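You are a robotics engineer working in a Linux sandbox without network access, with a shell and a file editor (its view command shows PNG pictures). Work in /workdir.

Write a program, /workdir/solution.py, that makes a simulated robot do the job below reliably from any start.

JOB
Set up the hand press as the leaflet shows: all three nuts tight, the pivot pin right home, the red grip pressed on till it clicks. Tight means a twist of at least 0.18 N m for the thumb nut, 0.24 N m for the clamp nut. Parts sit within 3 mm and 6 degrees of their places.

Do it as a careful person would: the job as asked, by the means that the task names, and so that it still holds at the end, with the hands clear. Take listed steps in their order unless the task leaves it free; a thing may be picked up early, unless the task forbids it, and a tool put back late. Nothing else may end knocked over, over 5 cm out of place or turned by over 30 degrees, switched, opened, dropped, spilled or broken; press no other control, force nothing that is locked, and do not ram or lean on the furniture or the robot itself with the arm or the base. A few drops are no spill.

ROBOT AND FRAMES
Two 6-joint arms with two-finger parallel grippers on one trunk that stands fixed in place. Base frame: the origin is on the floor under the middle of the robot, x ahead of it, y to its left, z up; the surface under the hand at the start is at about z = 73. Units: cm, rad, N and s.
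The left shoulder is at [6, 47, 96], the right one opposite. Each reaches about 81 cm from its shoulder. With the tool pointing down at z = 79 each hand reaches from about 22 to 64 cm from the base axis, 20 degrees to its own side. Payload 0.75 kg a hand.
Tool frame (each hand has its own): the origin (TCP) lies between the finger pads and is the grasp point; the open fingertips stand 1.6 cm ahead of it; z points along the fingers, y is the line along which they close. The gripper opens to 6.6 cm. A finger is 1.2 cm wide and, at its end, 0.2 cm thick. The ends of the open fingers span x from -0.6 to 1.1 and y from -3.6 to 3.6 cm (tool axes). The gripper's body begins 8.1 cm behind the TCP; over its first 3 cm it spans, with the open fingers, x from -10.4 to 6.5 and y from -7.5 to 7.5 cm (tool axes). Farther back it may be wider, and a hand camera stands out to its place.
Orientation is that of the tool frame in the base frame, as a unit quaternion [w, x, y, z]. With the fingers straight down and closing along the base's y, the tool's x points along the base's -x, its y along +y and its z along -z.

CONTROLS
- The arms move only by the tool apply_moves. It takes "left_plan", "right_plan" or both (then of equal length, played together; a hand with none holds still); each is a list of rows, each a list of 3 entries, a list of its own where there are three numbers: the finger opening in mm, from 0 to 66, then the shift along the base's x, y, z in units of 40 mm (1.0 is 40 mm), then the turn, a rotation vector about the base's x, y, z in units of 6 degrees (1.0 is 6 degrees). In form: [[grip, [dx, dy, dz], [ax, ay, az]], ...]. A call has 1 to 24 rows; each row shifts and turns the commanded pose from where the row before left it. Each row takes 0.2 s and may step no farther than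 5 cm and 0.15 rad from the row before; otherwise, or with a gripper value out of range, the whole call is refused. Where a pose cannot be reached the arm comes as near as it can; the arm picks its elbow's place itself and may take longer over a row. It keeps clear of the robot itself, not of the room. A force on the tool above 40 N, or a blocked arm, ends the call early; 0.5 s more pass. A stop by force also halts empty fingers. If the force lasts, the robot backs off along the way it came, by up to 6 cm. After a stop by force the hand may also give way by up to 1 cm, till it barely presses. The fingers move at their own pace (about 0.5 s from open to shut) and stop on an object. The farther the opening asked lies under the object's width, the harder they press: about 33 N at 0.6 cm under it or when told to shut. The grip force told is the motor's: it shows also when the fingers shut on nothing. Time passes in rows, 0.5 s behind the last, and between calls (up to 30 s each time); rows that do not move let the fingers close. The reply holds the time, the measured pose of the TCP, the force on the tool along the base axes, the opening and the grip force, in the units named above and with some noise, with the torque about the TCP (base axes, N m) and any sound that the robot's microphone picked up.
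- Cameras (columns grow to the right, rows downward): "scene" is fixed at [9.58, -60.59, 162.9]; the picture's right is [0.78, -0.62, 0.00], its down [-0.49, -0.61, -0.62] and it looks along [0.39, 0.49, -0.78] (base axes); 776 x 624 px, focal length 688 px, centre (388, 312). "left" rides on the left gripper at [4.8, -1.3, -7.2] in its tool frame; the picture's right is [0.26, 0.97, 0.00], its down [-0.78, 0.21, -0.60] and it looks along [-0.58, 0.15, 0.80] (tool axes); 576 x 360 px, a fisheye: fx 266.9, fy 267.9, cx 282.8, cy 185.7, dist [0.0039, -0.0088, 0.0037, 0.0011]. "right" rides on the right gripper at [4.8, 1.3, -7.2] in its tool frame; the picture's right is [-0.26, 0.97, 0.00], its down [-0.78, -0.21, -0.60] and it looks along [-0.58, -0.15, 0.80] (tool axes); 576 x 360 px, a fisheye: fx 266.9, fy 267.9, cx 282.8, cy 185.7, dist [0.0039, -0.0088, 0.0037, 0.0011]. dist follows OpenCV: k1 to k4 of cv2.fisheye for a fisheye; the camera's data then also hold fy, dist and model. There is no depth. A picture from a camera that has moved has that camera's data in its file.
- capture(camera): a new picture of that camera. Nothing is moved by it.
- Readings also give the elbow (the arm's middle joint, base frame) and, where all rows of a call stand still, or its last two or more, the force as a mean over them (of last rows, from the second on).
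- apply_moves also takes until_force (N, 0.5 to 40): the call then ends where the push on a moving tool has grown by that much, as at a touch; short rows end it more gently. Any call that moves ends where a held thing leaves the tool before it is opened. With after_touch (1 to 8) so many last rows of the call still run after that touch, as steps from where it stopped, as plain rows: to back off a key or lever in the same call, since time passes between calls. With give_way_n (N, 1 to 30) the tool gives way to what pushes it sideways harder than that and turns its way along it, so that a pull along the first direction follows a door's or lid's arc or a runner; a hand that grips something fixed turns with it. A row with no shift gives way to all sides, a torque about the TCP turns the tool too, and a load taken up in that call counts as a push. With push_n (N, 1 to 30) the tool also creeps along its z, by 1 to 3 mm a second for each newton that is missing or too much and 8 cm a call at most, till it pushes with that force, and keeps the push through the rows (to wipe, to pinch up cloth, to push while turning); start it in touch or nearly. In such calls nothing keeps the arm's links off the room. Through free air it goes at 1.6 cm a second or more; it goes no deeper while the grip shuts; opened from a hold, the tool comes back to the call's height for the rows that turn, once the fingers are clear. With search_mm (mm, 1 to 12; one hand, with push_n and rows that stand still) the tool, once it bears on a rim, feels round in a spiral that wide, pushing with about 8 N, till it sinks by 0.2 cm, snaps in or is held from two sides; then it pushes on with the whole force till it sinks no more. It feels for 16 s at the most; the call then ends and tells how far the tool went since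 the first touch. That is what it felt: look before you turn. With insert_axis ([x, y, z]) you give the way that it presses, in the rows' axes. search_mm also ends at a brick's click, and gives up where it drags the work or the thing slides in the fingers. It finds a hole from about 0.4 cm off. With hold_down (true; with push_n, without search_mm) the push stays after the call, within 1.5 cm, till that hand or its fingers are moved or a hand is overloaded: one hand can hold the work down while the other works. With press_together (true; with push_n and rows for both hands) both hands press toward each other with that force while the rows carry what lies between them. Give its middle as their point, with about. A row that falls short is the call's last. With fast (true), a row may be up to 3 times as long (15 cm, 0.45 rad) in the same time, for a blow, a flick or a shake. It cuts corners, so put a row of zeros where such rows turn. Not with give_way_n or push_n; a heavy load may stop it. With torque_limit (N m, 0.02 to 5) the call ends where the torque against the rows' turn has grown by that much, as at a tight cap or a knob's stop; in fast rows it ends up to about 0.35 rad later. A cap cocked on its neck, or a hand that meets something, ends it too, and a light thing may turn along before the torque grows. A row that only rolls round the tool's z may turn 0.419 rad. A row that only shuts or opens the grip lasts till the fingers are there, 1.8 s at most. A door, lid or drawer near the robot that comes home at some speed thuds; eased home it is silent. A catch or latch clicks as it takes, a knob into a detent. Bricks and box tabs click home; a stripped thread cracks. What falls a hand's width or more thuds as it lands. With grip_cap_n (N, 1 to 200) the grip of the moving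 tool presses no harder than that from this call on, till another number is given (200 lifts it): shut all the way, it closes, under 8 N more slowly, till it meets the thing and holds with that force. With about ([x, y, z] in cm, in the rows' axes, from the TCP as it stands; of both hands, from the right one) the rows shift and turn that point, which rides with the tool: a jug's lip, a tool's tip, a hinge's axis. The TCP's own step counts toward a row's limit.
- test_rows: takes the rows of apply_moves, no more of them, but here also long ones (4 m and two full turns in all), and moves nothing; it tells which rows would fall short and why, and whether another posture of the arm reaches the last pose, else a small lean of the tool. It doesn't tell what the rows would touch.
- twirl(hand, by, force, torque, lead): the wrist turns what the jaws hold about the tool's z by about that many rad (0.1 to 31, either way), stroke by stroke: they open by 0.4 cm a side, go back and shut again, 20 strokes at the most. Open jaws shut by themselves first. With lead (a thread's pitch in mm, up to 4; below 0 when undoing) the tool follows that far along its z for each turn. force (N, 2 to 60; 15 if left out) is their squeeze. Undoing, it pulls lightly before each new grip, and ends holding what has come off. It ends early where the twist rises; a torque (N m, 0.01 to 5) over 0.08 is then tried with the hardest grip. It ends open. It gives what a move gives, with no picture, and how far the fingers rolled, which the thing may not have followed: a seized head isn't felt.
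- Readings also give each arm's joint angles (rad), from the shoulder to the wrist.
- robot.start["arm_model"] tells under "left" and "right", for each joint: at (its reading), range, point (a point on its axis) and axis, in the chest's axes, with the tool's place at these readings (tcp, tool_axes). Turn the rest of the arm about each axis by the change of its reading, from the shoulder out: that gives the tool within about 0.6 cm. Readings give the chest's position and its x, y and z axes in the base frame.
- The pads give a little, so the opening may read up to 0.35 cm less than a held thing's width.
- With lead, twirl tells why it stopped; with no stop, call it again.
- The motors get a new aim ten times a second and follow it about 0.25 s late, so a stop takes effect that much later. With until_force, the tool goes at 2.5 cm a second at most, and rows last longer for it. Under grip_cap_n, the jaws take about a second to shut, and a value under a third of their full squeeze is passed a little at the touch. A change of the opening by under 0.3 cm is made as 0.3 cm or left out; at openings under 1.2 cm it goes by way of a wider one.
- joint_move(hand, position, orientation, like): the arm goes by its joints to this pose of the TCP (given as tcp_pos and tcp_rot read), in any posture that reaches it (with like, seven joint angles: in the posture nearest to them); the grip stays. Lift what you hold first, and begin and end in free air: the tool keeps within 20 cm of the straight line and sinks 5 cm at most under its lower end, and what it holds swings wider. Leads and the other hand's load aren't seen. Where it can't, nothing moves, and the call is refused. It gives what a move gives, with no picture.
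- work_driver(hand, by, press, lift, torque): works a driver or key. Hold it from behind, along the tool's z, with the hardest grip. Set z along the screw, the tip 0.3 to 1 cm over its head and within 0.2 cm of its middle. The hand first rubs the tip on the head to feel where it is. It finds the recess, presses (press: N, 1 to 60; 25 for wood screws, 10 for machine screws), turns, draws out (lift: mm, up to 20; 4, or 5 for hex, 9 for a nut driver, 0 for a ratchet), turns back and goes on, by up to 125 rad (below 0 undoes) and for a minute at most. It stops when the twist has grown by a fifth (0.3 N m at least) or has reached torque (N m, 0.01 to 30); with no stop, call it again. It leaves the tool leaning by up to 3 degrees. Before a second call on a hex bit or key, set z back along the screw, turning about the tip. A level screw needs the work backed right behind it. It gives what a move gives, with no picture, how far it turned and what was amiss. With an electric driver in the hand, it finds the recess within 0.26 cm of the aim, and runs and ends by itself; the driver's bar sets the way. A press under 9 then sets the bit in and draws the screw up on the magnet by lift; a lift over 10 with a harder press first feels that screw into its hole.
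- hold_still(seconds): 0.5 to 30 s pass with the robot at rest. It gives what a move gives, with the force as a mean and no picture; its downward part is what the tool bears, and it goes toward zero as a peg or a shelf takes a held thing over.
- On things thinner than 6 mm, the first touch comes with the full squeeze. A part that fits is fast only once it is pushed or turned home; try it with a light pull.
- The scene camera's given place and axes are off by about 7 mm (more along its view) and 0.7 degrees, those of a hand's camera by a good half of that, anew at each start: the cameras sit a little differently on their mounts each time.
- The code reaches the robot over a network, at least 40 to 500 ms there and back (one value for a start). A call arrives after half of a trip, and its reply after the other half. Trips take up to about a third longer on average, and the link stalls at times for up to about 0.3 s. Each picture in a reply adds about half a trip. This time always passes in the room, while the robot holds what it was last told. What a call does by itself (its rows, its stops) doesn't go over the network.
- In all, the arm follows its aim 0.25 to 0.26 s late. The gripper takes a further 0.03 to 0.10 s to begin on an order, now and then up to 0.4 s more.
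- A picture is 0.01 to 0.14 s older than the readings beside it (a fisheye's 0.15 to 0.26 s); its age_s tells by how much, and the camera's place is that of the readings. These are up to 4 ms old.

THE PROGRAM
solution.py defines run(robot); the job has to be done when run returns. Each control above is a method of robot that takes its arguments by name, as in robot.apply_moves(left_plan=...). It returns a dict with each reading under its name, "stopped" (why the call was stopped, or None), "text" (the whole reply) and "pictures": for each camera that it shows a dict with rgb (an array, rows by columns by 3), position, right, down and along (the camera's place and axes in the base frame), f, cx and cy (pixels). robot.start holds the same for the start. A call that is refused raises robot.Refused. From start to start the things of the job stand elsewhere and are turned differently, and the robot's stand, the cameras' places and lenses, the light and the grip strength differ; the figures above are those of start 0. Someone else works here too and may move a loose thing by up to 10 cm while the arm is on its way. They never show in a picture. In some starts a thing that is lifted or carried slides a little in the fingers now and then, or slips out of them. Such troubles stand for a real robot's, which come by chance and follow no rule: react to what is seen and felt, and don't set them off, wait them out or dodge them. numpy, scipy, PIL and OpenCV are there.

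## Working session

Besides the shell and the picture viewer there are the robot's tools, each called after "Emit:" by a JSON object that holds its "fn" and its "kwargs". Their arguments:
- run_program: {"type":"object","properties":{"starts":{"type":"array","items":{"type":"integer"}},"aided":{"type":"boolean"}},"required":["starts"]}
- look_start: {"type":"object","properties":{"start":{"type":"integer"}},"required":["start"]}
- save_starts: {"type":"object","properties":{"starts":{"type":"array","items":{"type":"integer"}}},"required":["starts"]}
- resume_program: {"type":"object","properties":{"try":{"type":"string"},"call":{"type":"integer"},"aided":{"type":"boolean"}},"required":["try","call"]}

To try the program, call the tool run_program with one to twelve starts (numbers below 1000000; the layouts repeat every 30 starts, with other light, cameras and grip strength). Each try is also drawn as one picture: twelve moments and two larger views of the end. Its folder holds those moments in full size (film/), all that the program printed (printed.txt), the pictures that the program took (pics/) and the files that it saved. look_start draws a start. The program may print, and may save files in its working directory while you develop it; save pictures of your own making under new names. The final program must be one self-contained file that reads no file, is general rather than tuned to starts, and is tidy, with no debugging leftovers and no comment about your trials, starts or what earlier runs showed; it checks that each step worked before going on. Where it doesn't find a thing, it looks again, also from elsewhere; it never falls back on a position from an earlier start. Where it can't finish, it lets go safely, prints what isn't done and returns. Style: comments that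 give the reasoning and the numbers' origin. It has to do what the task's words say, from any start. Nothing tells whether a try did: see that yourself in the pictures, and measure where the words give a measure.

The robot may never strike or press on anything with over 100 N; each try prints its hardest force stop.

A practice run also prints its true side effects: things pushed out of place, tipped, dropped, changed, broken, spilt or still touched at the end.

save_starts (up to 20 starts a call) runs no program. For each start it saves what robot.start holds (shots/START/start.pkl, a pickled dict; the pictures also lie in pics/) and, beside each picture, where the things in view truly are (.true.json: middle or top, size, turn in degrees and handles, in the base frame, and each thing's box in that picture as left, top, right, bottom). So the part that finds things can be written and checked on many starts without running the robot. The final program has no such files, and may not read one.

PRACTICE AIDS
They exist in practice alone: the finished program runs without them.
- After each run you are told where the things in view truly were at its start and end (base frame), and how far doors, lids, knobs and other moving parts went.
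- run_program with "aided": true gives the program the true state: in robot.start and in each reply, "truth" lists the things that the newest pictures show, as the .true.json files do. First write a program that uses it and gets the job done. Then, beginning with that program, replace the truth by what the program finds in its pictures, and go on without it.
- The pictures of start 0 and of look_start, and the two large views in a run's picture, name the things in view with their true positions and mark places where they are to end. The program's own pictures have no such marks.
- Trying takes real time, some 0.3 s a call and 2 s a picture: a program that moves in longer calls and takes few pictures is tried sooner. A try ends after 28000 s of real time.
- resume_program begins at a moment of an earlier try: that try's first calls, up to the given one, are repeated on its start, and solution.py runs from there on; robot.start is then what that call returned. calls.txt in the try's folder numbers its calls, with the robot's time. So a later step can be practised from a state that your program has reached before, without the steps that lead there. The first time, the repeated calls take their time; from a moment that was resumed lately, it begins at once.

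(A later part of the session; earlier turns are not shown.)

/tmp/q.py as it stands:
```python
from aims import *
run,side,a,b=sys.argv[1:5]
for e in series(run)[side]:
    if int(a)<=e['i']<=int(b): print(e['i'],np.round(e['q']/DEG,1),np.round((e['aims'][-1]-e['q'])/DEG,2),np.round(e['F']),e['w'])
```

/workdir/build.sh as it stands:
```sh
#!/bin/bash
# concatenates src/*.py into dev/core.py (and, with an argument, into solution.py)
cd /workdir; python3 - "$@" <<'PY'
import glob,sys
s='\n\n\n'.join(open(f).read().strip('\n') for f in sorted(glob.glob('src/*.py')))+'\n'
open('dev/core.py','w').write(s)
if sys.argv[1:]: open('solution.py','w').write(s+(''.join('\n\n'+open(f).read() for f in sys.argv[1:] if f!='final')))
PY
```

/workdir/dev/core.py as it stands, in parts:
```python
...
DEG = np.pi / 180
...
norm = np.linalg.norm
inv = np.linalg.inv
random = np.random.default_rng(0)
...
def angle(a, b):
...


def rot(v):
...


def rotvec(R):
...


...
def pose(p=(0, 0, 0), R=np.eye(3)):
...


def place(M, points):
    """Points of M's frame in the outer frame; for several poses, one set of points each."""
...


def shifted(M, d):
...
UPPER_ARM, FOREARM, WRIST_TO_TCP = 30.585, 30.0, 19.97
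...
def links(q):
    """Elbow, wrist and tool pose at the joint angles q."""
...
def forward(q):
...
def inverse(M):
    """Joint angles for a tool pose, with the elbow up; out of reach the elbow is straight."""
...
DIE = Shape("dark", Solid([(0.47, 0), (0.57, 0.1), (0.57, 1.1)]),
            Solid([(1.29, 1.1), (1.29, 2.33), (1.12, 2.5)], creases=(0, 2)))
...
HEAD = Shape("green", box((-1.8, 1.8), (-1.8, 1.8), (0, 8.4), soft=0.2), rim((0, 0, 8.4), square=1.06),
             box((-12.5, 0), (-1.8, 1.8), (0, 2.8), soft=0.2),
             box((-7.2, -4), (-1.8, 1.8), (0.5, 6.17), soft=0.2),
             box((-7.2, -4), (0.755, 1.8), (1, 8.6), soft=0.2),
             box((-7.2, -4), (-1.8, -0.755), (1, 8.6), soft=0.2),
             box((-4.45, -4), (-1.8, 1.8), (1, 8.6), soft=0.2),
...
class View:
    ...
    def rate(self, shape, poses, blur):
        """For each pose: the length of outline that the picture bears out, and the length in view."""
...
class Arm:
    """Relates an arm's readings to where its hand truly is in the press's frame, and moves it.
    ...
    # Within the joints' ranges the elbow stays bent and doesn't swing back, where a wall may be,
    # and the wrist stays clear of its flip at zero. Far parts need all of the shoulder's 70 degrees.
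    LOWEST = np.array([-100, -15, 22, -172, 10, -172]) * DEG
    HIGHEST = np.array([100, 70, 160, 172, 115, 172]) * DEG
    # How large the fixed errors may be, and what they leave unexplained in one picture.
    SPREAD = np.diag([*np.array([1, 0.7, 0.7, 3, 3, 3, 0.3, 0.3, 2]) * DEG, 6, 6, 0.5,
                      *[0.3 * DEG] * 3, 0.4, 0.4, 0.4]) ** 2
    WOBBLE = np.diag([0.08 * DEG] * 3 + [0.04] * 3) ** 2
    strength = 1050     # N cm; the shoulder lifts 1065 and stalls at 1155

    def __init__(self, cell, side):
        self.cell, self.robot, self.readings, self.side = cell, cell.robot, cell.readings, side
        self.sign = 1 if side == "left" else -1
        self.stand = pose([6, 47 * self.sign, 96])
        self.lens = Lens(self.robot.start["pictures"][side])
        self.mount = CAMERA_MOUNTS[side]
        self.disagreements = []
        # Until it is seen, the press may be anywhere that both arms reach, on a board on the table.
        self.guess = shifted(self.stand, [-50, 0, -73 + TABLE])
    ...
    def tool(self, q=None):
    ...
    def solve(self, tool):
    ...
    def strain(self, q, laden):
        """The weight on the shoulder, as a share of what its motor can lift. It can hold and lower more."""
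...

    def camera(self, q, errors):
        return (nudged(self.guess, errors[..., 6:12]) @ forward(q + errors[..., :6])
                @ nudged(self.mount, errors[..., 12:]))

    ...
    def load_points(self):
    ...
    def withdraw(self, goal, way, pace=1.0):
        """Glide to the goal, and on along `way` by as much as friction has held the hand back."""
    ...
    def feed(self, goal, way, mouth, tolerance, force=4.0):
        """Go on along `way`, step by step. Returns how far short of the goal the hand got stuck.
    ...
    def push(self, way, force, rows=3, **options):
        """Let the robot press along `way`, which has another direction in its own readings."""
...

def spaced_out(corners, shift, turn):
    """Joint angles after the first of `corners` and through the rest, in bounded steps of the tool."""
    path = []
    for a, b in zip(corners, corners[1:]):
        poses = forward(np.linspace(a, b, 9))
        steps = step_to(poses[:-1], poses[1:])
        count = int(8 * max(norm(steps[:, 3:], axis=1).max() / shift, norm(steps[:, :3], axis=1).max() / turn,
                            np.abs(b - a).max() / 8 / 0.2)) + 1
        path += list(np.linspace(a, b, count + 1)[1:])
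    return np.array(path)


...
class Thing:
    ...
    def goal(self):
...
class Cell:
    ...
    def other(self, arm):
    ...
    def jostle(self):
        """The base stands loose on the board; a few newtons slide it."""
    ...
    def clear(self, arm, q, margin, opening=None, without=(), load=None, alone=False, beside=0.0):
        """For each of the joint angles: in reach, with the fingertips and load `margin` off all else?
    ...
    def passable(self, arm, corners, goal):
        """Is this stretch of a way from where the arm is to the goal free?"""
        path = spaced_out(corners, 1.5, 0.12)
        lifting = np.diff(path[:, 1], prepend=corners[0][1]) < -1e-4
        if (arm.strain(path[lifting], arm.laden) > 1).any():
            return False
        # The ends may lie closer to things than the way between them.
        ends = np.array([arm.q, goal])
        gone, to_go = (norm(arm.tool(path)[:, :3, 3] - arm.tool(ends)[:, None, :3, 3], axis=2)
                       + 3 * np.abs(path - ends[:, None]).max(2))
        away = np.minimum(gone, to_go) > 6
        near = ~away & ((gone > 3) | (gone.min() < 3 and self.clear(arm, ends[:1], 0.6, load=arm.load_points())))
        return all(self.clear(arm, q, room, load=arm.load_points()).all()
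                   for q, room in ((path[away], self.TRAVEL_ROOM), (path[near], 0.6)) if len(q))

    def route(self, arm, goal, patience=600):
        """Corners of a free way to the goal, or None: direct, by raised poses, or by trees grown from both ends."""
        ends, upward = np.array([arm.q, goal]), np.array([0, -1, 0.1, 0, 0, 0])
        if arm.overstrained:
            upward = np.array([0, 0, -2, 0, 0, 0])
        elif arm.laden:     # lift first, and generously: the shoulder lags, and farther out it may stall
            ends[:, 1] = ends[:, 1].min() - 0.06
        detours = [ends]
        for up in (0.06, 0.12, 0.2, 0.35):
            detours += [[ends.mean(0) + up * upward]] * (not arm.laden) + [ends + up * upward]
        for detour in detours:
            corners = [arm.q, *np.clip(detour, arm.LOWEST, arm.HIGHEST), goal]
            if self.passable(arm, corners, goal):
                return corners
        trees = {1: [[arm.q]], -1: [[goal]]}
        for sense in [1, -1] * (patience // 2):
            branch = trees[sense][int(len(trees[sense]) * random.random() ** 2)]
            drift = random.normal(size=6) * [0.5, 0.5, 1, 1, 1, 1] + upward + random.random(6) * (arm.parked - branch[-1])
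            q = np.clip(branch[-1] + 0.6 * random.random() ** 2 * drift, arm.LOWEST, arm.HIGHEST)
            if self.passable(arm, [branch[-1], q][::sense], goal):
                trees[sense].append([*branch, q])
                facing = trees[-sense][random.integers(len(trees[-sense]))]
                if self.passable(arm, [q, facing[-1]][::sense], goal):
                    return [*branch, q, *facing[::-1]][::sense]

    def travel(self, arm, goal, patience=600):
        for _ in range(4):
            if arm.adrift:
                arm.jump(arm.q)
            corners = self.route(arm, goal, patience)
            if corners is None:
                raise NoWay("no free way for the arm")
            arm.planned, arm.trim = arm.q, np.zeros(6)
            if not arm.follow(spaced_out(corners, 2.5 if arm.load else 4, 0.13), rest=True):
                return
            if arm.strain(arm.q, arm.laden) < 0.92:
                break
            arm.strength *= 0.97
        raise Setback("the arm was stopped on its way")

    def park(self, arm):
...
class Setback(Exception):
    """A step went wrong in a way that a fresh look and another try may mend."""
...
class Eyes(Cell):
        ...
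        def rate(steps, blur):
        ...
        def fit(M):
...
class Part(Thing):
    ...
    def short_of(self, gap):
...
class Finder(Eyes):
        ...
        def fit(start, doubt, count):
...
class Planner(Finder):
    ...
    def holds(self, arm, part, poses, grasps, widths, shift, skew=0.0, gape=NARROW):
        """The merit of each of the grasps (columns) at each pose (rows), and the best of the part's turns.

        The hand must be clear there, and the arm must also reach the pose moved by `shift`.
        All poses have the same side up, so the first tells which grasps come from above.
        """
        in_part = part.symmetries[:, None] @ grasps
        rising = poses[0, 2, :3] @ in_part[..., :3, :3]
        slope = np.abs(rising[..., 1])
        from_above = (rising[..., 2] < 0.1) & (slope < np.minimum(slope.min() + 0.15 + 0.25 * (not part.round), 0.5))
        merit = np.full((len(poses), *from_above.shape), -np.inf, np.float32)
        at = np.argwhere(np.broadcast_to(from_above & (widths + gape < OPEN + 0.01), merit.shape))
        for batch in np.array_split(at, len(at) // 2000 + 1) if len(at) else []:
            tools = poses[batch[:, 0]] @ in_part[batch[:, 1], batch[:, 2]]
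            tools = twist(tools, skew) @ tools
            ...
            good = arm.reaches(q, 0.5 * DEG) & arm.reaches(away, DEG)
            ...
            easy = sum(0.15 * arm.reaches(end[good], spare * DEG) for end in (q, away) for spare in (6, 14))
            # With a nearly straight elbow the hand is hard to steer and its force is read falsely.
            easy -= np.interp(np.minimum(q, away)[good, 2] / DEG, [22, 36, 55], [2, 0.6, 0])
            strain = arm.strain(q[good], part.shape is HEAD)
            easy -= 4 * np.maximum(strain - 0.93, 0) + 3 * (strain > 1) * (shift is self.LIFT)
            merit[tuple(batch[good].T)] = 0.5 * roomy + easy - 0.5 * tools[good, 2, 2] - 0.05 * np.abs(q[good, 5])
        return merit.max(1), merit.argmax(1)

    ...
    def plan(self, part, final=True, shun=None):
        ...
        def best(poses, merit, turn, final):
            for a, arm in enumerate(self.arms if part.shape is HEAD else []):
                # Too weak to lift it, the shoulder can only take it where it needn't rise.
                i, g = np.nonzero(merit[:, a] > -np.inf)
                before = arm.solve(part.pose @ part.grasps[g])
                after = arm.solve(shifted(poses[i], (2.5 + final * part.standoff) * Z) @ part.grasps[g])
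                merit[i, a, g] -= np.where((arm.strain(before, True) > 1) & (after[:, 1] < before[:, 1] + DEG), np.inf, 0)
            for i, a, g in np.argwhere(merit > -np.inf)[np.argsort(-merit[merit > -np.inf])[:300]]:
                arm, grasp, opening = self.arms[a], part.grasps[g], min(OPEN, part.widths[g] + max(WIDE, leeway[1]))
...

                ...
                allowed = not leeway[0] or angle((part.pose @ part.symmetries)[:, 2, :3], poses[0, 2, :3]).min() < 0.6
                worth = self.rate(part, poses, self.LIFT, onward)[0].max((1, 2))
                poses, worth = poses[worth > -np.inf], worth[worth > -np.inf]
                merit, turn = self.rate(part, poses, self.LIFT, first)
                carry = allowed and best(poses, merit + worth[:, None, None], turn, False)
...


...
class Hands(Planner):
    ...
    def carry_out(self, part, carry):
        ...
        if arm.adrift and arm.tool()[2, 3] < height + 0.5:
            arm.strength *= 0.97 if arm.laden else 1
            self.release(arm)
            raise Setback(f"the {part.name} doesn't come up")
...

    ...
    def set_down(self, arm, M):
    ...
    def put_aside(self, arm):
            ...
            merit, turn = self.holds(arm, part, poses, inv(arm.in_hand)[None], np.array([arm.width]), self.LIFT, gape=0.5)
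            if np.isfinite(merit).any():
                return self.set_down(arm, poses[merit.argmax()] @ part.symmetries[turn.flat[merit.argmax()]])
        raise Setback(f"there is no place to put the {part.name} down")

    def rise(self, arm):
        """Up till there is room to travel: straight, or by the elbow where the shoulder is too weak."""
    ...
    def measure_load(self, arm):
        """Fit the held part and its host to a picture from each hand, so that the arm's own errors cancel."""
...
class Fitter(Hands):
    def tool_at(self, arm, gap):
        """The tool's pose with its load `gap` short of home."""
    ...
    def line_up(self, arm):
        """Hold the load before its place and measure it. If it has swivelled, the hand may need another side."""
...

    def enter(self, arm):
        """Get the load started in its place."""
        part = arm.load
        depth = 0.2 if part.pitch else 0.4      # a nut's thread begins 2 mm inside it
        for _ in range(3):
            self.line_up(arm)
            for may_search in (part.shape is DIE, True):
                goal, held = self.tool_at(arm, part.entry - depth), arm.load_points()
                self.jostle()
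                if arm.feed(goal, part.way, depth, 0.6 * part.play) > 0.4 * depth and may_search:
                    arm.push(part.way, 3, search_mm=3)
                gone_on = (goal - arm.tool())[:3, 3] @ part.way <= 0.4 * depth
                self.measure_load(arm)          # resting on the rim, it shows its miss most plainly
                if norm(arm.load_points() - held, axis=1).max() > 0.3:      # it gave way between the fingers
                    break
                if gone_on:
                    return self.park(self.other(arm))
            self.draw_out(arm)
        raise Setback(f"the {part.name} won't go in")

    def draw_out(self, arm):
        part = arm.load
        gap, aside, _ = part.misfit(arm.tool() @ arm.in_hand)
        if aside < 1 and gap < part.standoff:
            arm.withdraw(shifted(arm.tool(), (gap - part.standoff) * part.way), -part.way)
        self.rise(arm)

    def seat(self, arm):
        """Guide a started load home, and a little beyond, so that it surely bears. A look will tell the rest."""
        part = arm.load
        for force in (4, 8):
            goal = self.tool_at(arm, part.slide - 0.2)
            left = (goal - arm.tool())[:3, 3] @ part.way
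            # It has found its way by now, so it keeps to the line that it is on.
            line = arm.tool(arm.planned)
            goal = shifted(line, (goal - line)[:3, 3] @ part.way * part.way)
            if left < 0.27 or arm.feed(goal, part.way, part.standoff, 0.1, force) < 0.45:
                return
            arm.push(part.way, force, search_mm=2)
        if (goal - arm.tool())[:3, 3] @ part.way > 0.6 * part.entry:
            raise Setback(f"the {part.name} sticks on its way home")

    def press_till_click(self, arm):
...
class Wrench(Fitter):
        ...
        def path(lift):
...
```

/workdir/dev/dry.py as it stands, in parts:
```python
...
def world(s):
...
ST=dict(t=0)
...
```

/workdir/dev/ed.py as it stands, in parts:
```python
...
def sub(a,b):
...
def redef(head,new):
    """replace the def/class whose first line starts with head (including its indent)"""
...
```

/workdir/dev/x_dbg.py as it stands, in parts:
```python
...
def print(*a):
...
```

View /workdir/runs/043_start145/film.png

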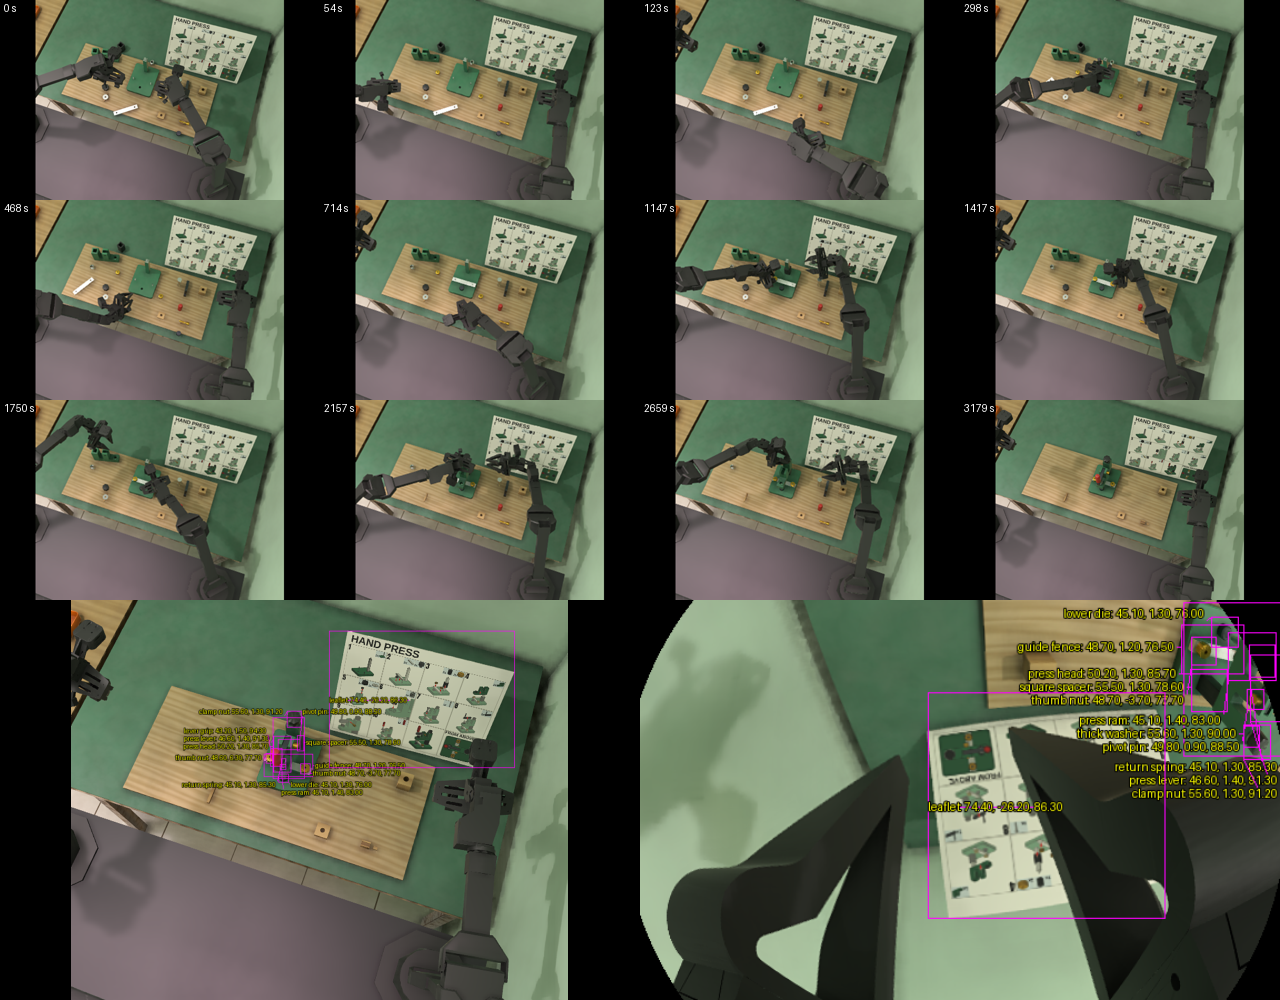

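```bash
cd /workdir && cat dev/t_base.py | head -30; cat dev/dry.py; cat dev/ed.py; cat dev/x_log.py
```

```text
from synth import *
def setup(run,ck,s):
    o,_=load(run,ck);c,P=cell(s,Job)
    for a,b in zip(c.things,o.things): a.pose,a.fitted=b.pose,b.fitted
    for a,b in zip(c.arms,o.arms): a.guess,a.errors,a.covariance,a.sightings,a.disagreements,a.lens=b.guess,b.errors,b.covariance,b.sightings,b.disagreements,Lens(next(calls(run))[2]['pictures'][a.side])
    c.ground=c.lay_out_room();return c,P
if __name__=='__main__':
  c,P=setup('040_start77',1197,17);n=P['clamp nut'];n.pose,n.fitted=n.short_of(.3),True;I=[]
  for i,(name,kw,o) in enumerate(calls('040_start77')):
    if name!='capture': c.readings.update(o)
    elif 1440<i<1545:
        c.robot.out=o;c.jostle();v=c.look(c.arms[kw['camera']=='right'])
        e=v.evidence(BASE,c.base.pose,c.hulls([c.base]),2,0*Z);b=v.evidence(BOARD,np.eye(4),c.hulls([c.board]),2,0*Z)
        print(i,'%.2f base %.2f/%.0f board %.2f/%.0f'%(v.support,e.support,e.expected,b.support,b.expected),(step_to(np.eye(4),c.base.pose)*K6)[2:5]);I.append(draw(v,c.things))
  sheet([I[0]]+I[-5:],3)
from synth import *
import re,traceback
REAL={int(d.split('start')[1])%30:d.split('/')[-1] for d in sorted(glob.glob('/workdir/runs/041_*'))}
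def world(s):
    if s in REAL:
        n=max(int(re.findall(r'ck(\d+)',f)[0]) for f in glob.glob(f'/workdir/runs/{REAL[s]}/ck*.pkl'));o,_=load(REAL[s],n)
        c,P=cell(s,Job)
        for a,b in zip(c.things,o.things): a.pose=b.pose
        for a,b in zip(c.arms,o.arms): a.guess,a.errors=b.guess,b.errors
        c.ground=c.lay_out_room()
    else:
        c,P=cell(s,Job)
        if c.leaflet.pose is None: c.leaflet.pose=pose([17,-27,TABLE])
        if P['spring'].pose is None: P['spring'].pose=pose({10:[1.5,-12.2,0],25:[11.7,-1.2,0]}[s])
        for t in pm.truth(s):
            if t['tilt']>80 and KEY.get(t['name'])=='spacer': P['spacer'].pose=pickle.load(open('/workdir/tmp/f58.pkl','rb'))['spacer'] if s==28 else pose(t['centre']-c.o,about(Z,t['yaw']*DEG)@about(Y,np.pi/2))@pose([0,0,-2.75])
    for p in c.parts:
        if p.pose is None: print(s,'no',p.name);p.pose=pose([-19,-35,0])
    return c,P
ST=dict(t=0)
def send(a,aims,**k):
    a.aim=np.array(aims[-1]);setq(a,a.aim);ST['t']+=.2*len(aims)+.7
    a.readings[a.side+'_gripper_width']=a.opening or a.expect;a.readings['stopped']=None;a.readings['text']='';a.readings[a.side+'_wrist_force']=[0,0,0];a.readings['heard']='snap'
Arm.send=send;Arm.leads=lambda a,q,r:0*q
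def jump(a,q): a.aim=a.planned=q;a.adrift=False;setq(a,q)
Arm.jump=jump
def look(c,a):
    for h in c.arms:
        if h.load: h.load.pose=h.tool()@h.in_hand
    return types.SimpleNamespace(pose=a.camera(a.q,a.errors))
Eyes.look=look;Hands.confirm=lambda *a:0;Hands.measure_load=lambda c,a:look(c,a)
_co=Hands.close_on
def close_on(c,p,k): k.arm.expect=k.width;_co(c,p,k)
Hands.close_on=close_on
Finder.check=lambda c,p:c.close_ups(p.shape,p.pose)
def examine(c,p):
    p.fitted=True;c.close_ups(p.shape,p.pose,(25,60));p.n=getattr(p,'n',0)+1
    if not p.pitch or p.n>1: p.pose=p.goal
    return .12*(p.n==1)*(p.pitch>0)
Fitter.examine=examine
def pinch(c,nut,a,f): a.expect=nut.widths[0];a.grip(0)
Wrench.pinch=pinch
def tighten(c,nut):
    a,st=c.best_stroke(nut,8,steady=True);list(itertools.islice(c.strokes(nut,a,st),2));c.rise(a)
Wrench.tighten=tighten
_bs=Wrench.best_stroke
def bs(c,nut,*a,**k):
    r=_bs(c,nut,*a,**k);ST['o'].append('%s%d'%(r[0].side[0],len(r[1])-1));return r
Wrench.best_stroke=bs
_pl=Hands.plan
def plan(c,p,*a,**k):
    r=_pl(c,p,*a,**k);ST['c']+=(' '+p.name+':')*bool(k);ST['c']+=r.arm.side[0].upper() if r.final else r.arm.side[0];ST['c']+='(%.0f,%.1f)'%(r.skew/DEG,r.gape)*(r.gape!=NARROW);return r
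Hands.plan=plan
_db=Hands.drag_base
def db(c,M): ST['c']+=' drag%s'%M[:2,3].round();_db(c,M)
Hands.drag_base=db
if __name__=='__main__':
  for a in sys.argv[1:]:
    s,*only=a.split(':');s=int(s);c,P=world(s);ST.update(t=0,o=[]);T0=time.process_time()
    for name,step,*pp in list(c.steps())[1:]:
        t0=time.process_time();ST['c']='';p=pp[0] if pp else c.posts
        try:
            if not only or any(o in p.name for o in only): step(*pp)
        except Setback as e: ST['o'].append('\n   !! %s: %s %s'%(p.name,e,'>'.join(f.name for f in traceback.extract_tb(e.__traceback__)[2:])))
        if len(ST['c'])>1 or time.process_time()-t0>8: ST['o'].append('%s %s %.0fs'%(p.name,ST['c'],time.process_time()-t0))
        if not p.fitted:
            for a in c.arms: a.load=None;a.opening=OPEN;a.readings[a.side+'_gripper_width']=OPEN;a.jump(a.parked)
        p.pose,p.fitted=p.goal,True
    print(s,'t%.0f cpu%.0f'%(ST['t'],time.process_time()-T0),'|'.join(ST['o']),flush=True)
import glob,re
def _find(text):
    F=[f for f in sorted(glob.glob('/workdir/src/*.py')) if text in open(f).read()]
    assert len(F)==1,(text[:60],F);s=open(F[0]).read();assert s.count(text)==1,('twice',text[:60]);return F[0],s
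def sub(a,b):
    f,s=_find(a);open(f,'w').write(s.replace(a,b))
def redef(head,new):
    """replace the def/class whose first line starts with head (including its indent)"""
    f,s=_find('\n'+head);i=s.index('\n'+head)+1;ind=len(head)-len(head.lstrip())
    m=re.compile(r'\n+ {0,%d}\S'%ind).search(s,i);j=m.start() if m else len(s.rstrip('\n'))
    if not new.strip(): i=len(s[:i].rstrip('\n'))
    open(f,'w').write(s[:i]+new.strip('\n')+s[j:])
import pickle,time,sys,traceback
cv2.setNumThreads(1)
np.set_printoptions(precision=2,suppress=True,linewidth=200)
LOG=open('log.txt','w')
def log(*a): __import__("builtins").print(*a,file=LOG,flush=True)
T0=time.time();WALL=100
K6=np.r_[[1/DEG]*3,[10]*3]
class Spy:
    def __init__(s,r): s.r=r;s.start=r.start;s.Refused=r.Refused;s.n=0;s.truth={};s.f=open('calls.pkl','wb');s.keep('start',{},r.start)
    def keep(s,name,kw,out):
        s.last_truth=out.get('truth') or getattr(s,'last_truth',[])
        for t in out.get('truth') or []: s.truth[t['name'],t['name']=='thumb nut' and t['centre'][1]>-2.5]=t
        o=dict(out);o.pop('text',None)
        if o.get('pictures'): o['pictures']={k:dict(p,rgb=cv2.imencode('.png',p['rgb'])[1]) for k,p in o['pictures'].items()}
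        pickle.dump((name,kw,o),s.f);s.f.flush()
    def __getattr__(s,name):
        def call(**kw):
            out=getattr(s.r,name)(**kw);s.n+=1;s.keep(name,kw,out)
            if time.time()-T0>60*WALL: raise RuntimeError('wall limit')
            extra=[l for l in out['text'].split('\n') if l and not l.startswith(('left_','right_','time_s','chest','left joints','right joints','head pan'))]
            if extra and name!='capture': log('   TEXT',s.n,' | '.join(extra)[:300])
            return out
        return call
SHAPES={k:v for k,v in globals().items() if isinstance(v,Shape)}
class _Out(pickle.Pickler):
    def persistent_id(s,o):
        if isinstance(o,Spy): return 'robot'
        if isinstance(o,type) and globals().get(o.__name__) is o and o.__module__==Spy.__module__: return o.__name__
        if isinstance(o,Shape): return [k for k,v in SHAPES.items() if v is o][0]
def checkpoint(c):
    c.reliefs={};n=c.robot.n;log('CHECKPOINT',n)
    with open('ck%d.pkl'%n,'wb') as f: _Out(f).dump(c)
def restore(robot,run,n):
    r=Spy(robot);r.n=n
    class In(pickle.Unpickler):
        def persistent_load(s,k): return r if k=='robot' else globals()[k]
    c=In(open(f'/workdir/runs/{run}/ck{n}.pkl','rb')).load()
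    return c,{p.name:p for p in c.parts}
```

```bash
cd /workdir && ./build.sh && cat > dev/t_head.py <<'E'
from dry import *
for s in map(int,sys.argv[1:]):
    c,P=world(s);p=P['head']
    for e in c.parts[:5]: e.pose,e.fitted=e.goal,True
    last,turn=c.rate(p,p.short_of([0.]),-p.standoff*p.way)
    print(s,'head',p.pose[:3,3].round(1),'yaw %.0f'%(rotvec(p.pose[:3,:3])[2]/DEG))
    for a,arm in enumerate(c.arms):
        G=np.flatnonzero(np.isfinite(last[0,a]));G=G[np.argsort(-last[0,a,G])]
        q=arm.solve(p.short_of(p.standoff)@p.grasps[G]);q0=arm.solve(p.goal@p.grasps[G])
        print('  ',arm.side,len(G),' | '.join('%.2f w%.1f t%.0f J3 %.0f m%.0f'%(last[0,a,g],p.widths[g],angle(p.grasps[g][:3,2],-Z)/DEG,min(q[i,2],q0[i,2])/DEG,1050*arm.strain(q[i],True)) for i,g in list(enumerate(G))[:12:3]))
E
./py dev/t_head.py 3 6 12 1 0 8 9 13
```

```text
python3.13: can't open file '/workdir/dev/dev/t_head.py': [Errno 2] No such file or directory
```

```bash
cd /workdir && ./py t_head.py 3 6 12 1 0 8 9 13
```

```text
3 head [10.  31.7  0. ] yaw 14
   left 54 1.45 w3.2 t72 J3 47 m1225 | 1.39 w3.2 t72 J3 48 m1221 | 1.36 w3.2 t66 J3 43 m1229 | 1.32 w3.2 t72 J3 46 m1231
   right 83 2.34 w3.6 t60 J3 57 m1164 | 2.32 w3.6 t66 J3 61 m1159 | 2.28 w3.6 t72 J3 64 m1157 | 2.26 w3.6 t66 J3 59 m1167
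6 head [ 6.5 27.1  0. ] yaw -18
   left 47 1.33 w3.2 t72 J3 44 m1232 | 1.27 w3.2 t72 J3 45 m1227 | 1.25 w3.2 t78 J3 46 m1236 | 1.22 w3.2 t72 J3 45 m1230
   right 64 2.34 w3.6 t60 J3 57 m1165 | 2.32 w3.6 t66 J3 61 m1160 | 2.28 w3.6 t66 J3 60 m1163 | 2.26 w3.6 t66 J3 59 m1168
12 head [13.9 26.2  0. ] yaw 27
   left 83 2.34 w3.6 t60 J3 57 m1164 | 2.32 w3.6 t66 J3 61 m1159 | 2.28 w3.6 t72 J3 64 m1157 | 2.26 w3.6 t66 J3 59 m1167
   right 52 1.45 w3.2 t72 J3 47 m1225 | 1.39 w3.2 t72 J3 48 m1221 | 1.35 w3.2 t78 J3 48 m1231 | 1.32 w3.2 t78 J3 50 m1225
1 head [12.5 18.6 -0.1] yaw 123
   left 131 2.59 w3.6 t48 J3 57 m1119 | 2.58 w3.6 t48 J3 56 m1123 | 2.56 w3.6 t60 J3 67 m1104 | 2.54 w3.6 t60 J3 66 m1109
   right 112 2.30 w3.2 t54 J3 57 m1148 | 2.26 w3.6 t66 J3 54 m1171 | 2.23 w3.2 t54 J3 57 m1143 | 2.19 w3.2 t66 J3 65 m1138
0 head [-1.8 21.1  0. ] yaw -158
   left 34 1.77 w3.2 t72 J3 54 m1216 | 1.73 w3.2 t78 J3 56 m1216 | 1.69 w3.2 t78 J3 57 m1208 | 1.66 w3.2 t78 J3 57 m1209
   right 154 2.93 w3.6 t48 J3 75 m1024 | 2.93 w3.6 t36 J3 62 m1059 | 2.92 w3.6 t36 J3 64 m1050 | 2.91 w3.6 t42 J3 68 m1047
8 head [ 1.8 29.6  0. ] yaw -81
   left 34 1.83 w3.2 t72 J3 56 m1208 | 1.78 w3.2 t78 J3 59 m1208 | 1.76 w3.2 t60 J3 50 m1206 | 1.74 w3.2 t66 J3 52 m1208
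   right 152 2.94 w3.6 t42 J3 68 m1043 | 2.93 w3.6 t36 J3 61 m1060 | 2.92 w3.6 t42 J3 69 m1040 | 2.92 w3.6 t36 J3 63 m1051
9 head [ 7.8 18.7  0. ] yaw -130
   left 140 2.62 w3.6 t48 J3 59 m1111 | 2.61 w3.6 t48 J3 58 m1116 | 2.59 w3.6 t54 J3 62 m1107 | 2.57 w3.6 t60 J3 68 m1101
   right 109 2.29 w3.2 t54 J3 56 m1153 | 2.26 w3.2 t66 J3 64 m1148 | 2.21 w3.2 t72 J3 67 m1147 | 2.19 w3.2 t66 J3 64 m1145
13 head [ 9.6 20.7 -0. ] yaw -11
   left 139 2.61 w3.6 t48 J3 58 m1116 | 2.59 w3.6 t48 J3 58 m1120 | 2.57 w3.6 t54 J3 62 m1112 | 2.55 w3.6 t60 J3 67 m1106
   right 108 2.30 w3.2 t54 J3 56 m1155 | 2.26 w3.2 t54 J3 54 m1156 | 2.22 w3.2 t72 J3 67 m1147 | 2.19 w3.2 t66 J3 63 m1146
```

```bash
cd /workdir && cat dev/q.py; ./py q.py 043_start121 left 1040 1066 | cut -c1-150
```

```text
from aims import *
run,side,a,b=sys.argv[1:5];f=lambda v,k:' '.join('%.*f'%(k,x) for x in v)
for e in series(run)[side]:
    if int(a)<=e['i']<=int(b):
        l=links(e['q']);r=unit(l[2][:3,3]*[1,1,0]);st=norm(np.stack([l[0],l[1],l[2][:3,3]])[:,:2],axis=-1)@[8.2,7.85,8]
        print(e['i'],len(e['aims'])-1,'q',f(e['q']/DEG,1 ),'| lead',f((e['aims'][-1]-e['q'])[:3]/DEG,1),'| F',f([r@e['F'],np.cross(Z,r)@e['F'],e['F'][2]],0),'z %.1f m %.0f'%(l[2][2,3]+22.1,st),e['w'],'!'*e['odd'])
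1040 17 q -25.3 48.1 67.9 -47.3 43.2 -36.0 | lead 0.0 -0.4 -0.5 | F -15 -1 3 z 9.9 m 1139 6.05 
1041 16 q -16.1 51.0 66.3 -68.9 39.5 -91.4 | lead -0.1 -1.4 -0.5 | F 1 0 -0 z 11.4 m 1175 6.05 
1043 2 q -16.1 52.4 65.8 -69.2 39.4 -90.7 | lead -0.1 -0.2 -0.9 | F -15 -2 4 z 10.2 m 1179 6.05 
1044 2 q -16.1 53.5 64.9 -70.3 39.6 -89.6 | lead -0.2 -0.3 -0.9 | F -11 -2 4 z 9.8 m 1184 6.05 
1045 2 q -16.1 54.0 65.2 -71.5 39.0 -87.9 | lead -0.2 -0.1 -0.9 | F -8 -0 5 z 9.2 m 1185 6.05 
1046 2 q -16.1 54.9 65.1 -72.2 38.9 -86.9 | lead -0.2 -0.2 -0.5 | F -7 -1 5 z 8.4 m 1186 6.05 
1047 2 q -16.1 55.8 65.0 -73.2 38.6 -85.6 | lead -0.2 -0.2 -0.4 | F -8 -1 4 z 7.6 m 1187 6.05 
1048 2 q -16.1 56.6 65.0 -74.2 38.4 -84.3 | lead -0.2 -0.2 -0.7 | F -8 -1 4 z 6.8 m 1187 6.05 
1049 1 q -16.1 57.2 65.0 -74.7 38.4 -83.5 | lead -0.2 -0.4 -0.8 | F -11 -0 6 z 6.3 m 1187 6.05 
1050 1 q -16.1 57.5 64.8 -74.6 38.4 -83.7 | lead -0.2 -0.2 -1.0 | F -15 -2 6 z 6.0 m 1188 6.05 
1051 1 q -16.2 57.7 64.4 -74.8 38.2 -83.6 | lead -0.2 -0.3 -0.9 | F -17 -2 5 z 6.1 m 1190 6.05 
1052 1 q -16.1 58.1 64.0 -74.6 38.5 -83.7 | lead -0.2 -0.4 -0.6 | F -16 -3 5 z 5.9 m 1192 6.05 
1053 1 q -16.1 58.4 63.8 -74.6 38.4 -83.7 | lead -0.2 -0.4 -0.5 | F -15 -2 6 z 5.7 m 1192 6.05 
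1054 1 q -16.1 58.7 63.6 -74.6 38.4 -83.8 | lead -0.2 -0.5 -0.4 | F -16 -1 7 z 5.4 m 1193 6.05 
1055 1 q -16.2 58.8 63.5 -75.0 38.2 -83.2 | lead -0.2 -0.4 -0.4 | F -8 -1 5 z 5.4 m 1194 6.05 
1056 1 q -16.2 58.8 63.5 -75.0 38.2 -83.2 | lead -0.2 -0.3 -0.4 | F -7 0 5 z 5.4 m 1194 6.05 
1057 1 q -16.2 58.9 63.6 -75.5 38.1 -82.6 | lead -0.2 -0.2 -0.5 | F -2 -0 4 z 5.4 m 1194 6.05 
1058 1 q -16.2 59.0 63.5 -75.5 38.1 -82.6 | lead -0.1 -0.2 -0.6 | F -5 1 5 z 5.3 m 1194 6.05 
1059 2 q -16.2 59.1 63.6 -76.2 38.1 -82.0 | lead -0.1 -0.3 -0.6 | F -5 -1 5 z 5.2 m 1195 3.58 
1060 7 q -16.4 59.3 59.1 -70.4 39.0 -89.0 | lead -0.2 -1.5 -1.9 | F -18 -3 -1 z 6.9 m 1213 3.58 
1061 19 q -21.7 63.3 22.2 -47.3 53.0 -61.3 | lead -0.2 -5.8 -1.5 | F 19 3 -14 z 22.8 m 1293 3.58 
1062 19 q -25.9 63.3 22.1 -29.2 63.9 -41.1 | lead -10.6 -5.1 -1.3 | F -5 -0 -3 z 17.7 m 1268 3.58 !
1064 1 q -25.8 63.1 22.6 -29.5 63.2 -41.4 | lead -0.1 -3.4 -1.2 | F -1 0 -9 z 17.9 m 1268 3.58 
1065 23 q -25.9 62.5 24.3 -28.6 65.1 -42.3 | lead 0.2 -14.4 -4.2 | F -5 -1 -3 z 17.0 m 1260 3.58 !
```

```bash
cd /workdir && cat > tmp/e1.py <<'E'
from ed import *
sub('''            # With a nearly straight elbow the hand is hard to steer and its force is read falsely.
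            easy -= np.interp(np.minimum(q, away)[good, 2] / DEG, [22, 36, 55], [2, 0.6, 0])
''','''            # With a nearly straight elbow the hand is hard to steer and its force is read falsely.
            # The head needs 20 degrees more than a light part not to jam on its long way down the column.
            elbow = np.minimum(q, away)[good, 2] / DEG - 20 * (part.shape is HEAD and shift is not self.LIFT)
            easy -= np.interp(elbow, [22, 36, 55], [2, 0.6, 0])
''')
sub('''                # Too weak to lift it, the shoulder can only take it where it needn't rise.
''','''                # Too weak to lift it, the shoulder can only take it a short way, to where it needn't rise.
''')
sub('''                merit[i, a, g] -= np.where((arm.strain(before, True) > 1) & (after[:, 1] < before[:, 1] + DEG), np.inf, 0)
''','''                effort = np.where(after[:, 1] < before[:, 1] + DEG, np.inf, 1.5 * np.abs(after - before).max(1, initial=0))
                merit[i, a, g] -= np.where(arm.strain(before, True) > 1, effort, 0)
''')
sub('''                worth = self.rate(part, poses, self.LIFT, onward)[0].max((1, 2))
                poses, worth = poses[worth > -np.inf], worth[worth > -np.inf]
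''','''                # It won't land quite as planned, so there should be a choice of grips to go on with.
                merit = self.rate(part, poses, self.LIFT, onward)[0]
                worth = merit.max((1, 2)) - 3 / np.isfinite(merit).sum((1, 2)).clip(1)
                poses, worth = poses[worth > -np.inf], worth[worth > -np.inf]
''')
sub('''            arm.strength *= 0.97 if arm.laden else 1
''','''            if arm.laden:
                arm.expect_less()
''')
sub('''            arm.strength *= 0.97
        raise''','''            arm.expect_less()
        raise''')
sub('''    def camera(self, q, errors):
''','''    def expect_less(self):
        self.strength = max(0.97 * self.strength, 960)

    def camera(self, q, errors):
''')
sub('''    strength = 1050     # N cm; the shoulder lifts 1065 and stalls at 1155
''','''    strength = 1050     # N cm; the shoulder lifts 1065 and stalls at 1155
    HOLDS = 1245        # under more than 1260 it sinks
''')
sub('''        if (arm.strain(path[lifting], arm.laden) > 1).any():
            return False
''','''        bearable = max(arm.HOLDS / arm.strength, arm.strain(arm.q, arm.laden) + 0.01)
        if (arm.strain(path, arm.laden) > np.where(lifting, 1, bearable)).any():
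            return False
''')
sub('''        for up in (0.06, 0.12, 0.2, 0.35):
            detours += [[ends.mean(0) + up * upward]] * (not arm.laden) + [ends + up * upward]
''','''        for up in (0.03, 0.06, 0.12, 0.2, 0.35)[not arm.overstrained:]:
            raised = ends + up * upward
            detours += [steadied(*raised) if arm.laden else [raised.mean(0)], raised]
''')
sub('''def spaced_out(corners, shift, turn):
''','''def steadied(a, b):
    """Joint angles from a to b such that the tool turns evenly about one axis, and so doesn't dip."""
    wrists, (first, last) = links(np.linspace(a, b, 7))[1], forward([a, b])[:, :3, :3]
    turns = rot(np.linspace(0, rotvec(last @ first.T), 7)) @ first
    return inverse(pose(wrists, turns) @ pose(WRIST_TO_TCP * Z))


def spaced_out(corners, shift, turn):
''')
redef('    def enter(','''    def enter(self, arm):
        """Get the load started in its place."""
        part = arm.load
        depth = 0.2 if part.pitch else 0.4      # a nut's thread begins 2 mm inside it
        for _ in range(3):
            self.line_up(arm)
            one_way = arm.overstrained          # the shoulder couldn't lift the load for a fresh start
            for may_search in [part.shape is DIE] + [True] * (4 if one_way else 1):
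                goal, held = self.tool_at(arm, part.entry - depth), arm.load_points()
                self.jostle()
                if arm.feed(goal, part.way, depth, 0.6 * part.play) > 0.4 * depth and may_search:
                    arm.push(part.way, 3, search_mm=3)
                gone_on = (goal - arm.tool())[:3, 3] @ part.way <= 0.4 * depth
                self.measure_load(arm)          # resting on the rim, it shows its miss most plainly
                gave_way = norm(arm.load_points() - held, axis=1).max() > 0.3       # between the fingers
                if gone_on and not gave_way:
                    return self.park(self.other(arm))
                if gave_way and not one_way:
                    break
            if one_way:
                break
            self.draw_out(arm)
        raise Setback(f"the {part.name} won't go in")
''')
sub('''        if aside < 1 and gap < part.standoff:
            arm.withdraw(''','''        if aside < 1 and gap < part.standoff and not arm.overstrained:
            arm.withdraw(''')
redef('    def seat(','''    def seat(self, arm):
        """Guide a started load home, and a little beyond, so that it surely bears. A look will tell the rest."""
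        def short(tool):
            return (self.tool_at(arm, part.slide - 0.2) - tool)[:3, 3] @ part.way

        part, line = arm.load, arm.tool(arm.planned)
        if short(arm.tool()) > 0.27:        # it has found its way by now, so it keeps to the line that it is on
            arm.feed(shifted(line, short(line) * part.way), part.way, part.standoff, 0.1)
        for force in (4, 6, 8, 10, 10):
            if short(arm.tool()) > 0.45:
                arm.push(part.way, force, search_mm=2)
        # Well on the column, the head stays by itself and can be taken hold of anew.
        if short(arm.tool()) > (part.entry - 1.5 if arm.laden else 0.6 * part.entry):
            raise Setback(f"the {part.name} sticks on its way home")
''')
sub('''            if np.isfinite(merit).any():
                return self.set_down(arm, poses[merit.argmax()] @ part.symmetries[turn.flat[merit.argmax()]])
''','''            if arm.overstrained:
                merit[arm.solve(shifted(poses @ inv(arm.in_hand), self.LIFT))[:, 1] < arm.q[1]] -= 5
            if np.isfinite(merit).any():
                return self.set_down(arm, poses[merit.argmax()] @ part.symmetries[turn.flat[merit.argmax()]])
''')
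E
PYTHONPATH=dev python3 tmp/e1.py && ./build.sh && cat > dev/t_head2.py <<'E'
from dry import *
import core
_f=Arm.follow;R=[]
def follow(a,path,**k):
    if a.laden and len(path)>6:
        q=np.array(path);m=a.strain(q,True)*a.strength;T=a.tool(q)@a.in_hand
        R.append('n%d m%.0f-%.0f-%.0f J3>%.0f tilt%.0f'%(len(q),m[0],m.max(),m[-1],q[:,2].min()/DEG,angle(T[:,:3,2],Z).max()/DEG))
    return _f(a,path,**k)
Arm.follow=follow
for s in sys.argv[1:]:
    s,*k=s.split('.');core.random=np.random.default_rng(int((k or [0])[0]))
    c,P=world(int(s));p=P['head'];ST.update(t=0,o=[],c='');R.clear();t=time.process_time()
    for e in c.parts[:5]: e.pose,e.fitted=e.goal,True
    try: c.fit(p)
    except Setback as e: R.append('!! %s'%e)
    print(s,ST['c'],'cpu%.0f'%(time.process_time()-t),'|'.join(R),flush=True)
E
(./py t_head2.py 1 1.1 1.2 1.3 3 6 0 0.1 & ./py t_head2.py 12 12.1 12.2 16 22 26 2 9; wait)
```

```text
1 lL cpu10 n21 m1228-1236-1032 J3>50 tilt4|n23 m786-1102-1102 J3>65 tilt10
12 lL cpu12 n15 m1138-1147-995 J3>65 tilt4|n60 m717-1163-1163 J3>55 tilt85
1 lL cpu9 n17 m1223-1231-1045 J3>51 tilt4|n19 m869-1102-1102 J3>65 tilt4
12 lL cpu10 n15 m1138-1147-995 J3>65 tilt4|n60 m717-1163-1163 J3>55 tilt85
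1 lL cpu11 n17 m1223-1231-1045 J3>51 tilt4|n19 m869-1102-1102 J3>65 tilt4
12 lL cpu11 n15 m1138-1147-1000 J3>64 tilt4|n60 m722-1163-1163 J3>55 tilt87
16 lR cpu7 n73 m870-1004-1004 J3>95 tilt85|n50 m1019-1163-1163 J3>55 tilt91
1 lL cpu11 n18 m1223-1231-1040 J3>51 tilt4|n27 m733-1086-1086 J3>68 tilt13
22 lR cpu8 n73 m1026-1026-996 J3>92 tilt95|n50 m1017-1163-1163 J3>55 tilt91
3 lR cpu9 n51 m1001-1111-1111 J3>78 tilt81|n48 m956-1169-1169 J3>54 tilt12
26 L cpu3 n28 m883-1168-1168 J3>54 tilt18
6 lR cpu7 n32 m969-1164-1164 J3>58 tilt22|n41 m959-1165-1165 J3>55 tilt56
2 lR cpu10 n39 m969-997-997 J3>77 tilt6|n20 m976-976-940 J3>89 tilt20
9 lL cpu8 n78 m995-1003-897 J3>84 tilt92|n24 m625-1090-1090 J3>70 tilt13
0 llrR cpu16 n74 m978-1028-1008 J3>81 tilt94|n20 m846-1038-1038 J3>94 tilt15|n31 m967-967-688 J3>78 tilt28|n24 m792-1021-1021 J3>73 tilt12
0 llR cpu11 n76 m978-1041-1040 J3>75 tilt96|n26 m950-1167-1167 J3>56 tilt23|n40 m803-1021-1021 J3>74 tilt10
```

```bash
cd /workdir && cat > tmp/e2.py <<'E'
from ed import *
sub('''                effort = np.where(after[:, 1] < before[:, 1] + DEG, np.inf, 1.5 * np.abs(after - before).max(1, initial=0))
                merit[i, a, g] -= np.where(arm.strain(before, True) > 1, effort, 0)
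''','''                weak, rising = arm.strain(before, True) > 1, after[:, 1] < before[:, 1] + DEG
                merit[i, a, g] -= np.where(weak & rising, np.inf, (0.4 + weak) * np.abs(after - before).max(1, initial=0))
''')
E
PYTHONPATH=dev python3 tmp/e2.py && ./build.sh && (./py t_head2.py 1 3 6 0 0.1 4 5 7 8 & ./py t_head2.py 12 16 22 26 2 9 10 11 13; wait)
```

```text
1 lL cpu10 n21 m1228-1236-1032 J3>50 tilt4|n23 m786-1102-1102 J3>65 tilt10
12 lL cpu12 n15 m1138-1147-995 J3>65 tilt4|n60 m717-1163-1163 J3>55 tilt85
3 lR cpu8 n37 m1028-1173-1173 J3>64 tilt21|n57 m853-1170-1170 J3>51 tilt89
16 lR cpu8 n18 m1002-1002-1001 J3>82 tilt3|n50 m1019-1163-1163 J3>55 tilt91
6 lR cpu9 n32 m969-1164-1164 J3>58 tilt22|n50 m955-1167-1167 J3>52 tilt73
22 lR cpu8 n73 m1026-1026-996 J3>92 tilt95|n50 m1017-1163-1163 J3>55 tilt91
26 L cpu3 n28 m883-1168-1168 J3>54 tilt18
0 lR cpu9 n26 m1027-1127-1127 J3>43 tilt20|n47 m806-1021-1021 J3>73 tilt71
2 lR cpu10 n21 m1000-1000-990 J3>73 tilt8|n20 m978-978-940 J3>89 tilt20
0 lR cpu8 n26 m1027-1127-1127 J3>43 tilt20|n47 m806-1021-1021 J3>73 tilt71
4 L cpu4 n16 m964-1094-1094 J3>67 tilt13
9 lL cpu10 n23 m995-995-675 J3>100 tilt20|n41 m971-1094-1094 J3>67 tilt55
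10 L cpu3 n25 m884-1094-1094 J3>67 tilt20
11 L cpu3 n71 m961-1098-1098 J3>67 tilt110
13 L cpu3 n23 m889-1099-1099 J3>66 tilt17
5 lL cpu16 n19 m961-961-715 J3>88 tilt21|n35 m967-1080-1080 J3>67 tilt49
7 L cpu6 n17 m967-1063-1063 J3>72 tilt11
8 llrR cpu18 n13 m937-968-968 J3>87 tilt4|n20 m827-1023-1023 J3>96 tilt15|n32 m963-963-691 J3>78 tilt30|n21 m812-1012-1012 J3>78 tilt14
```

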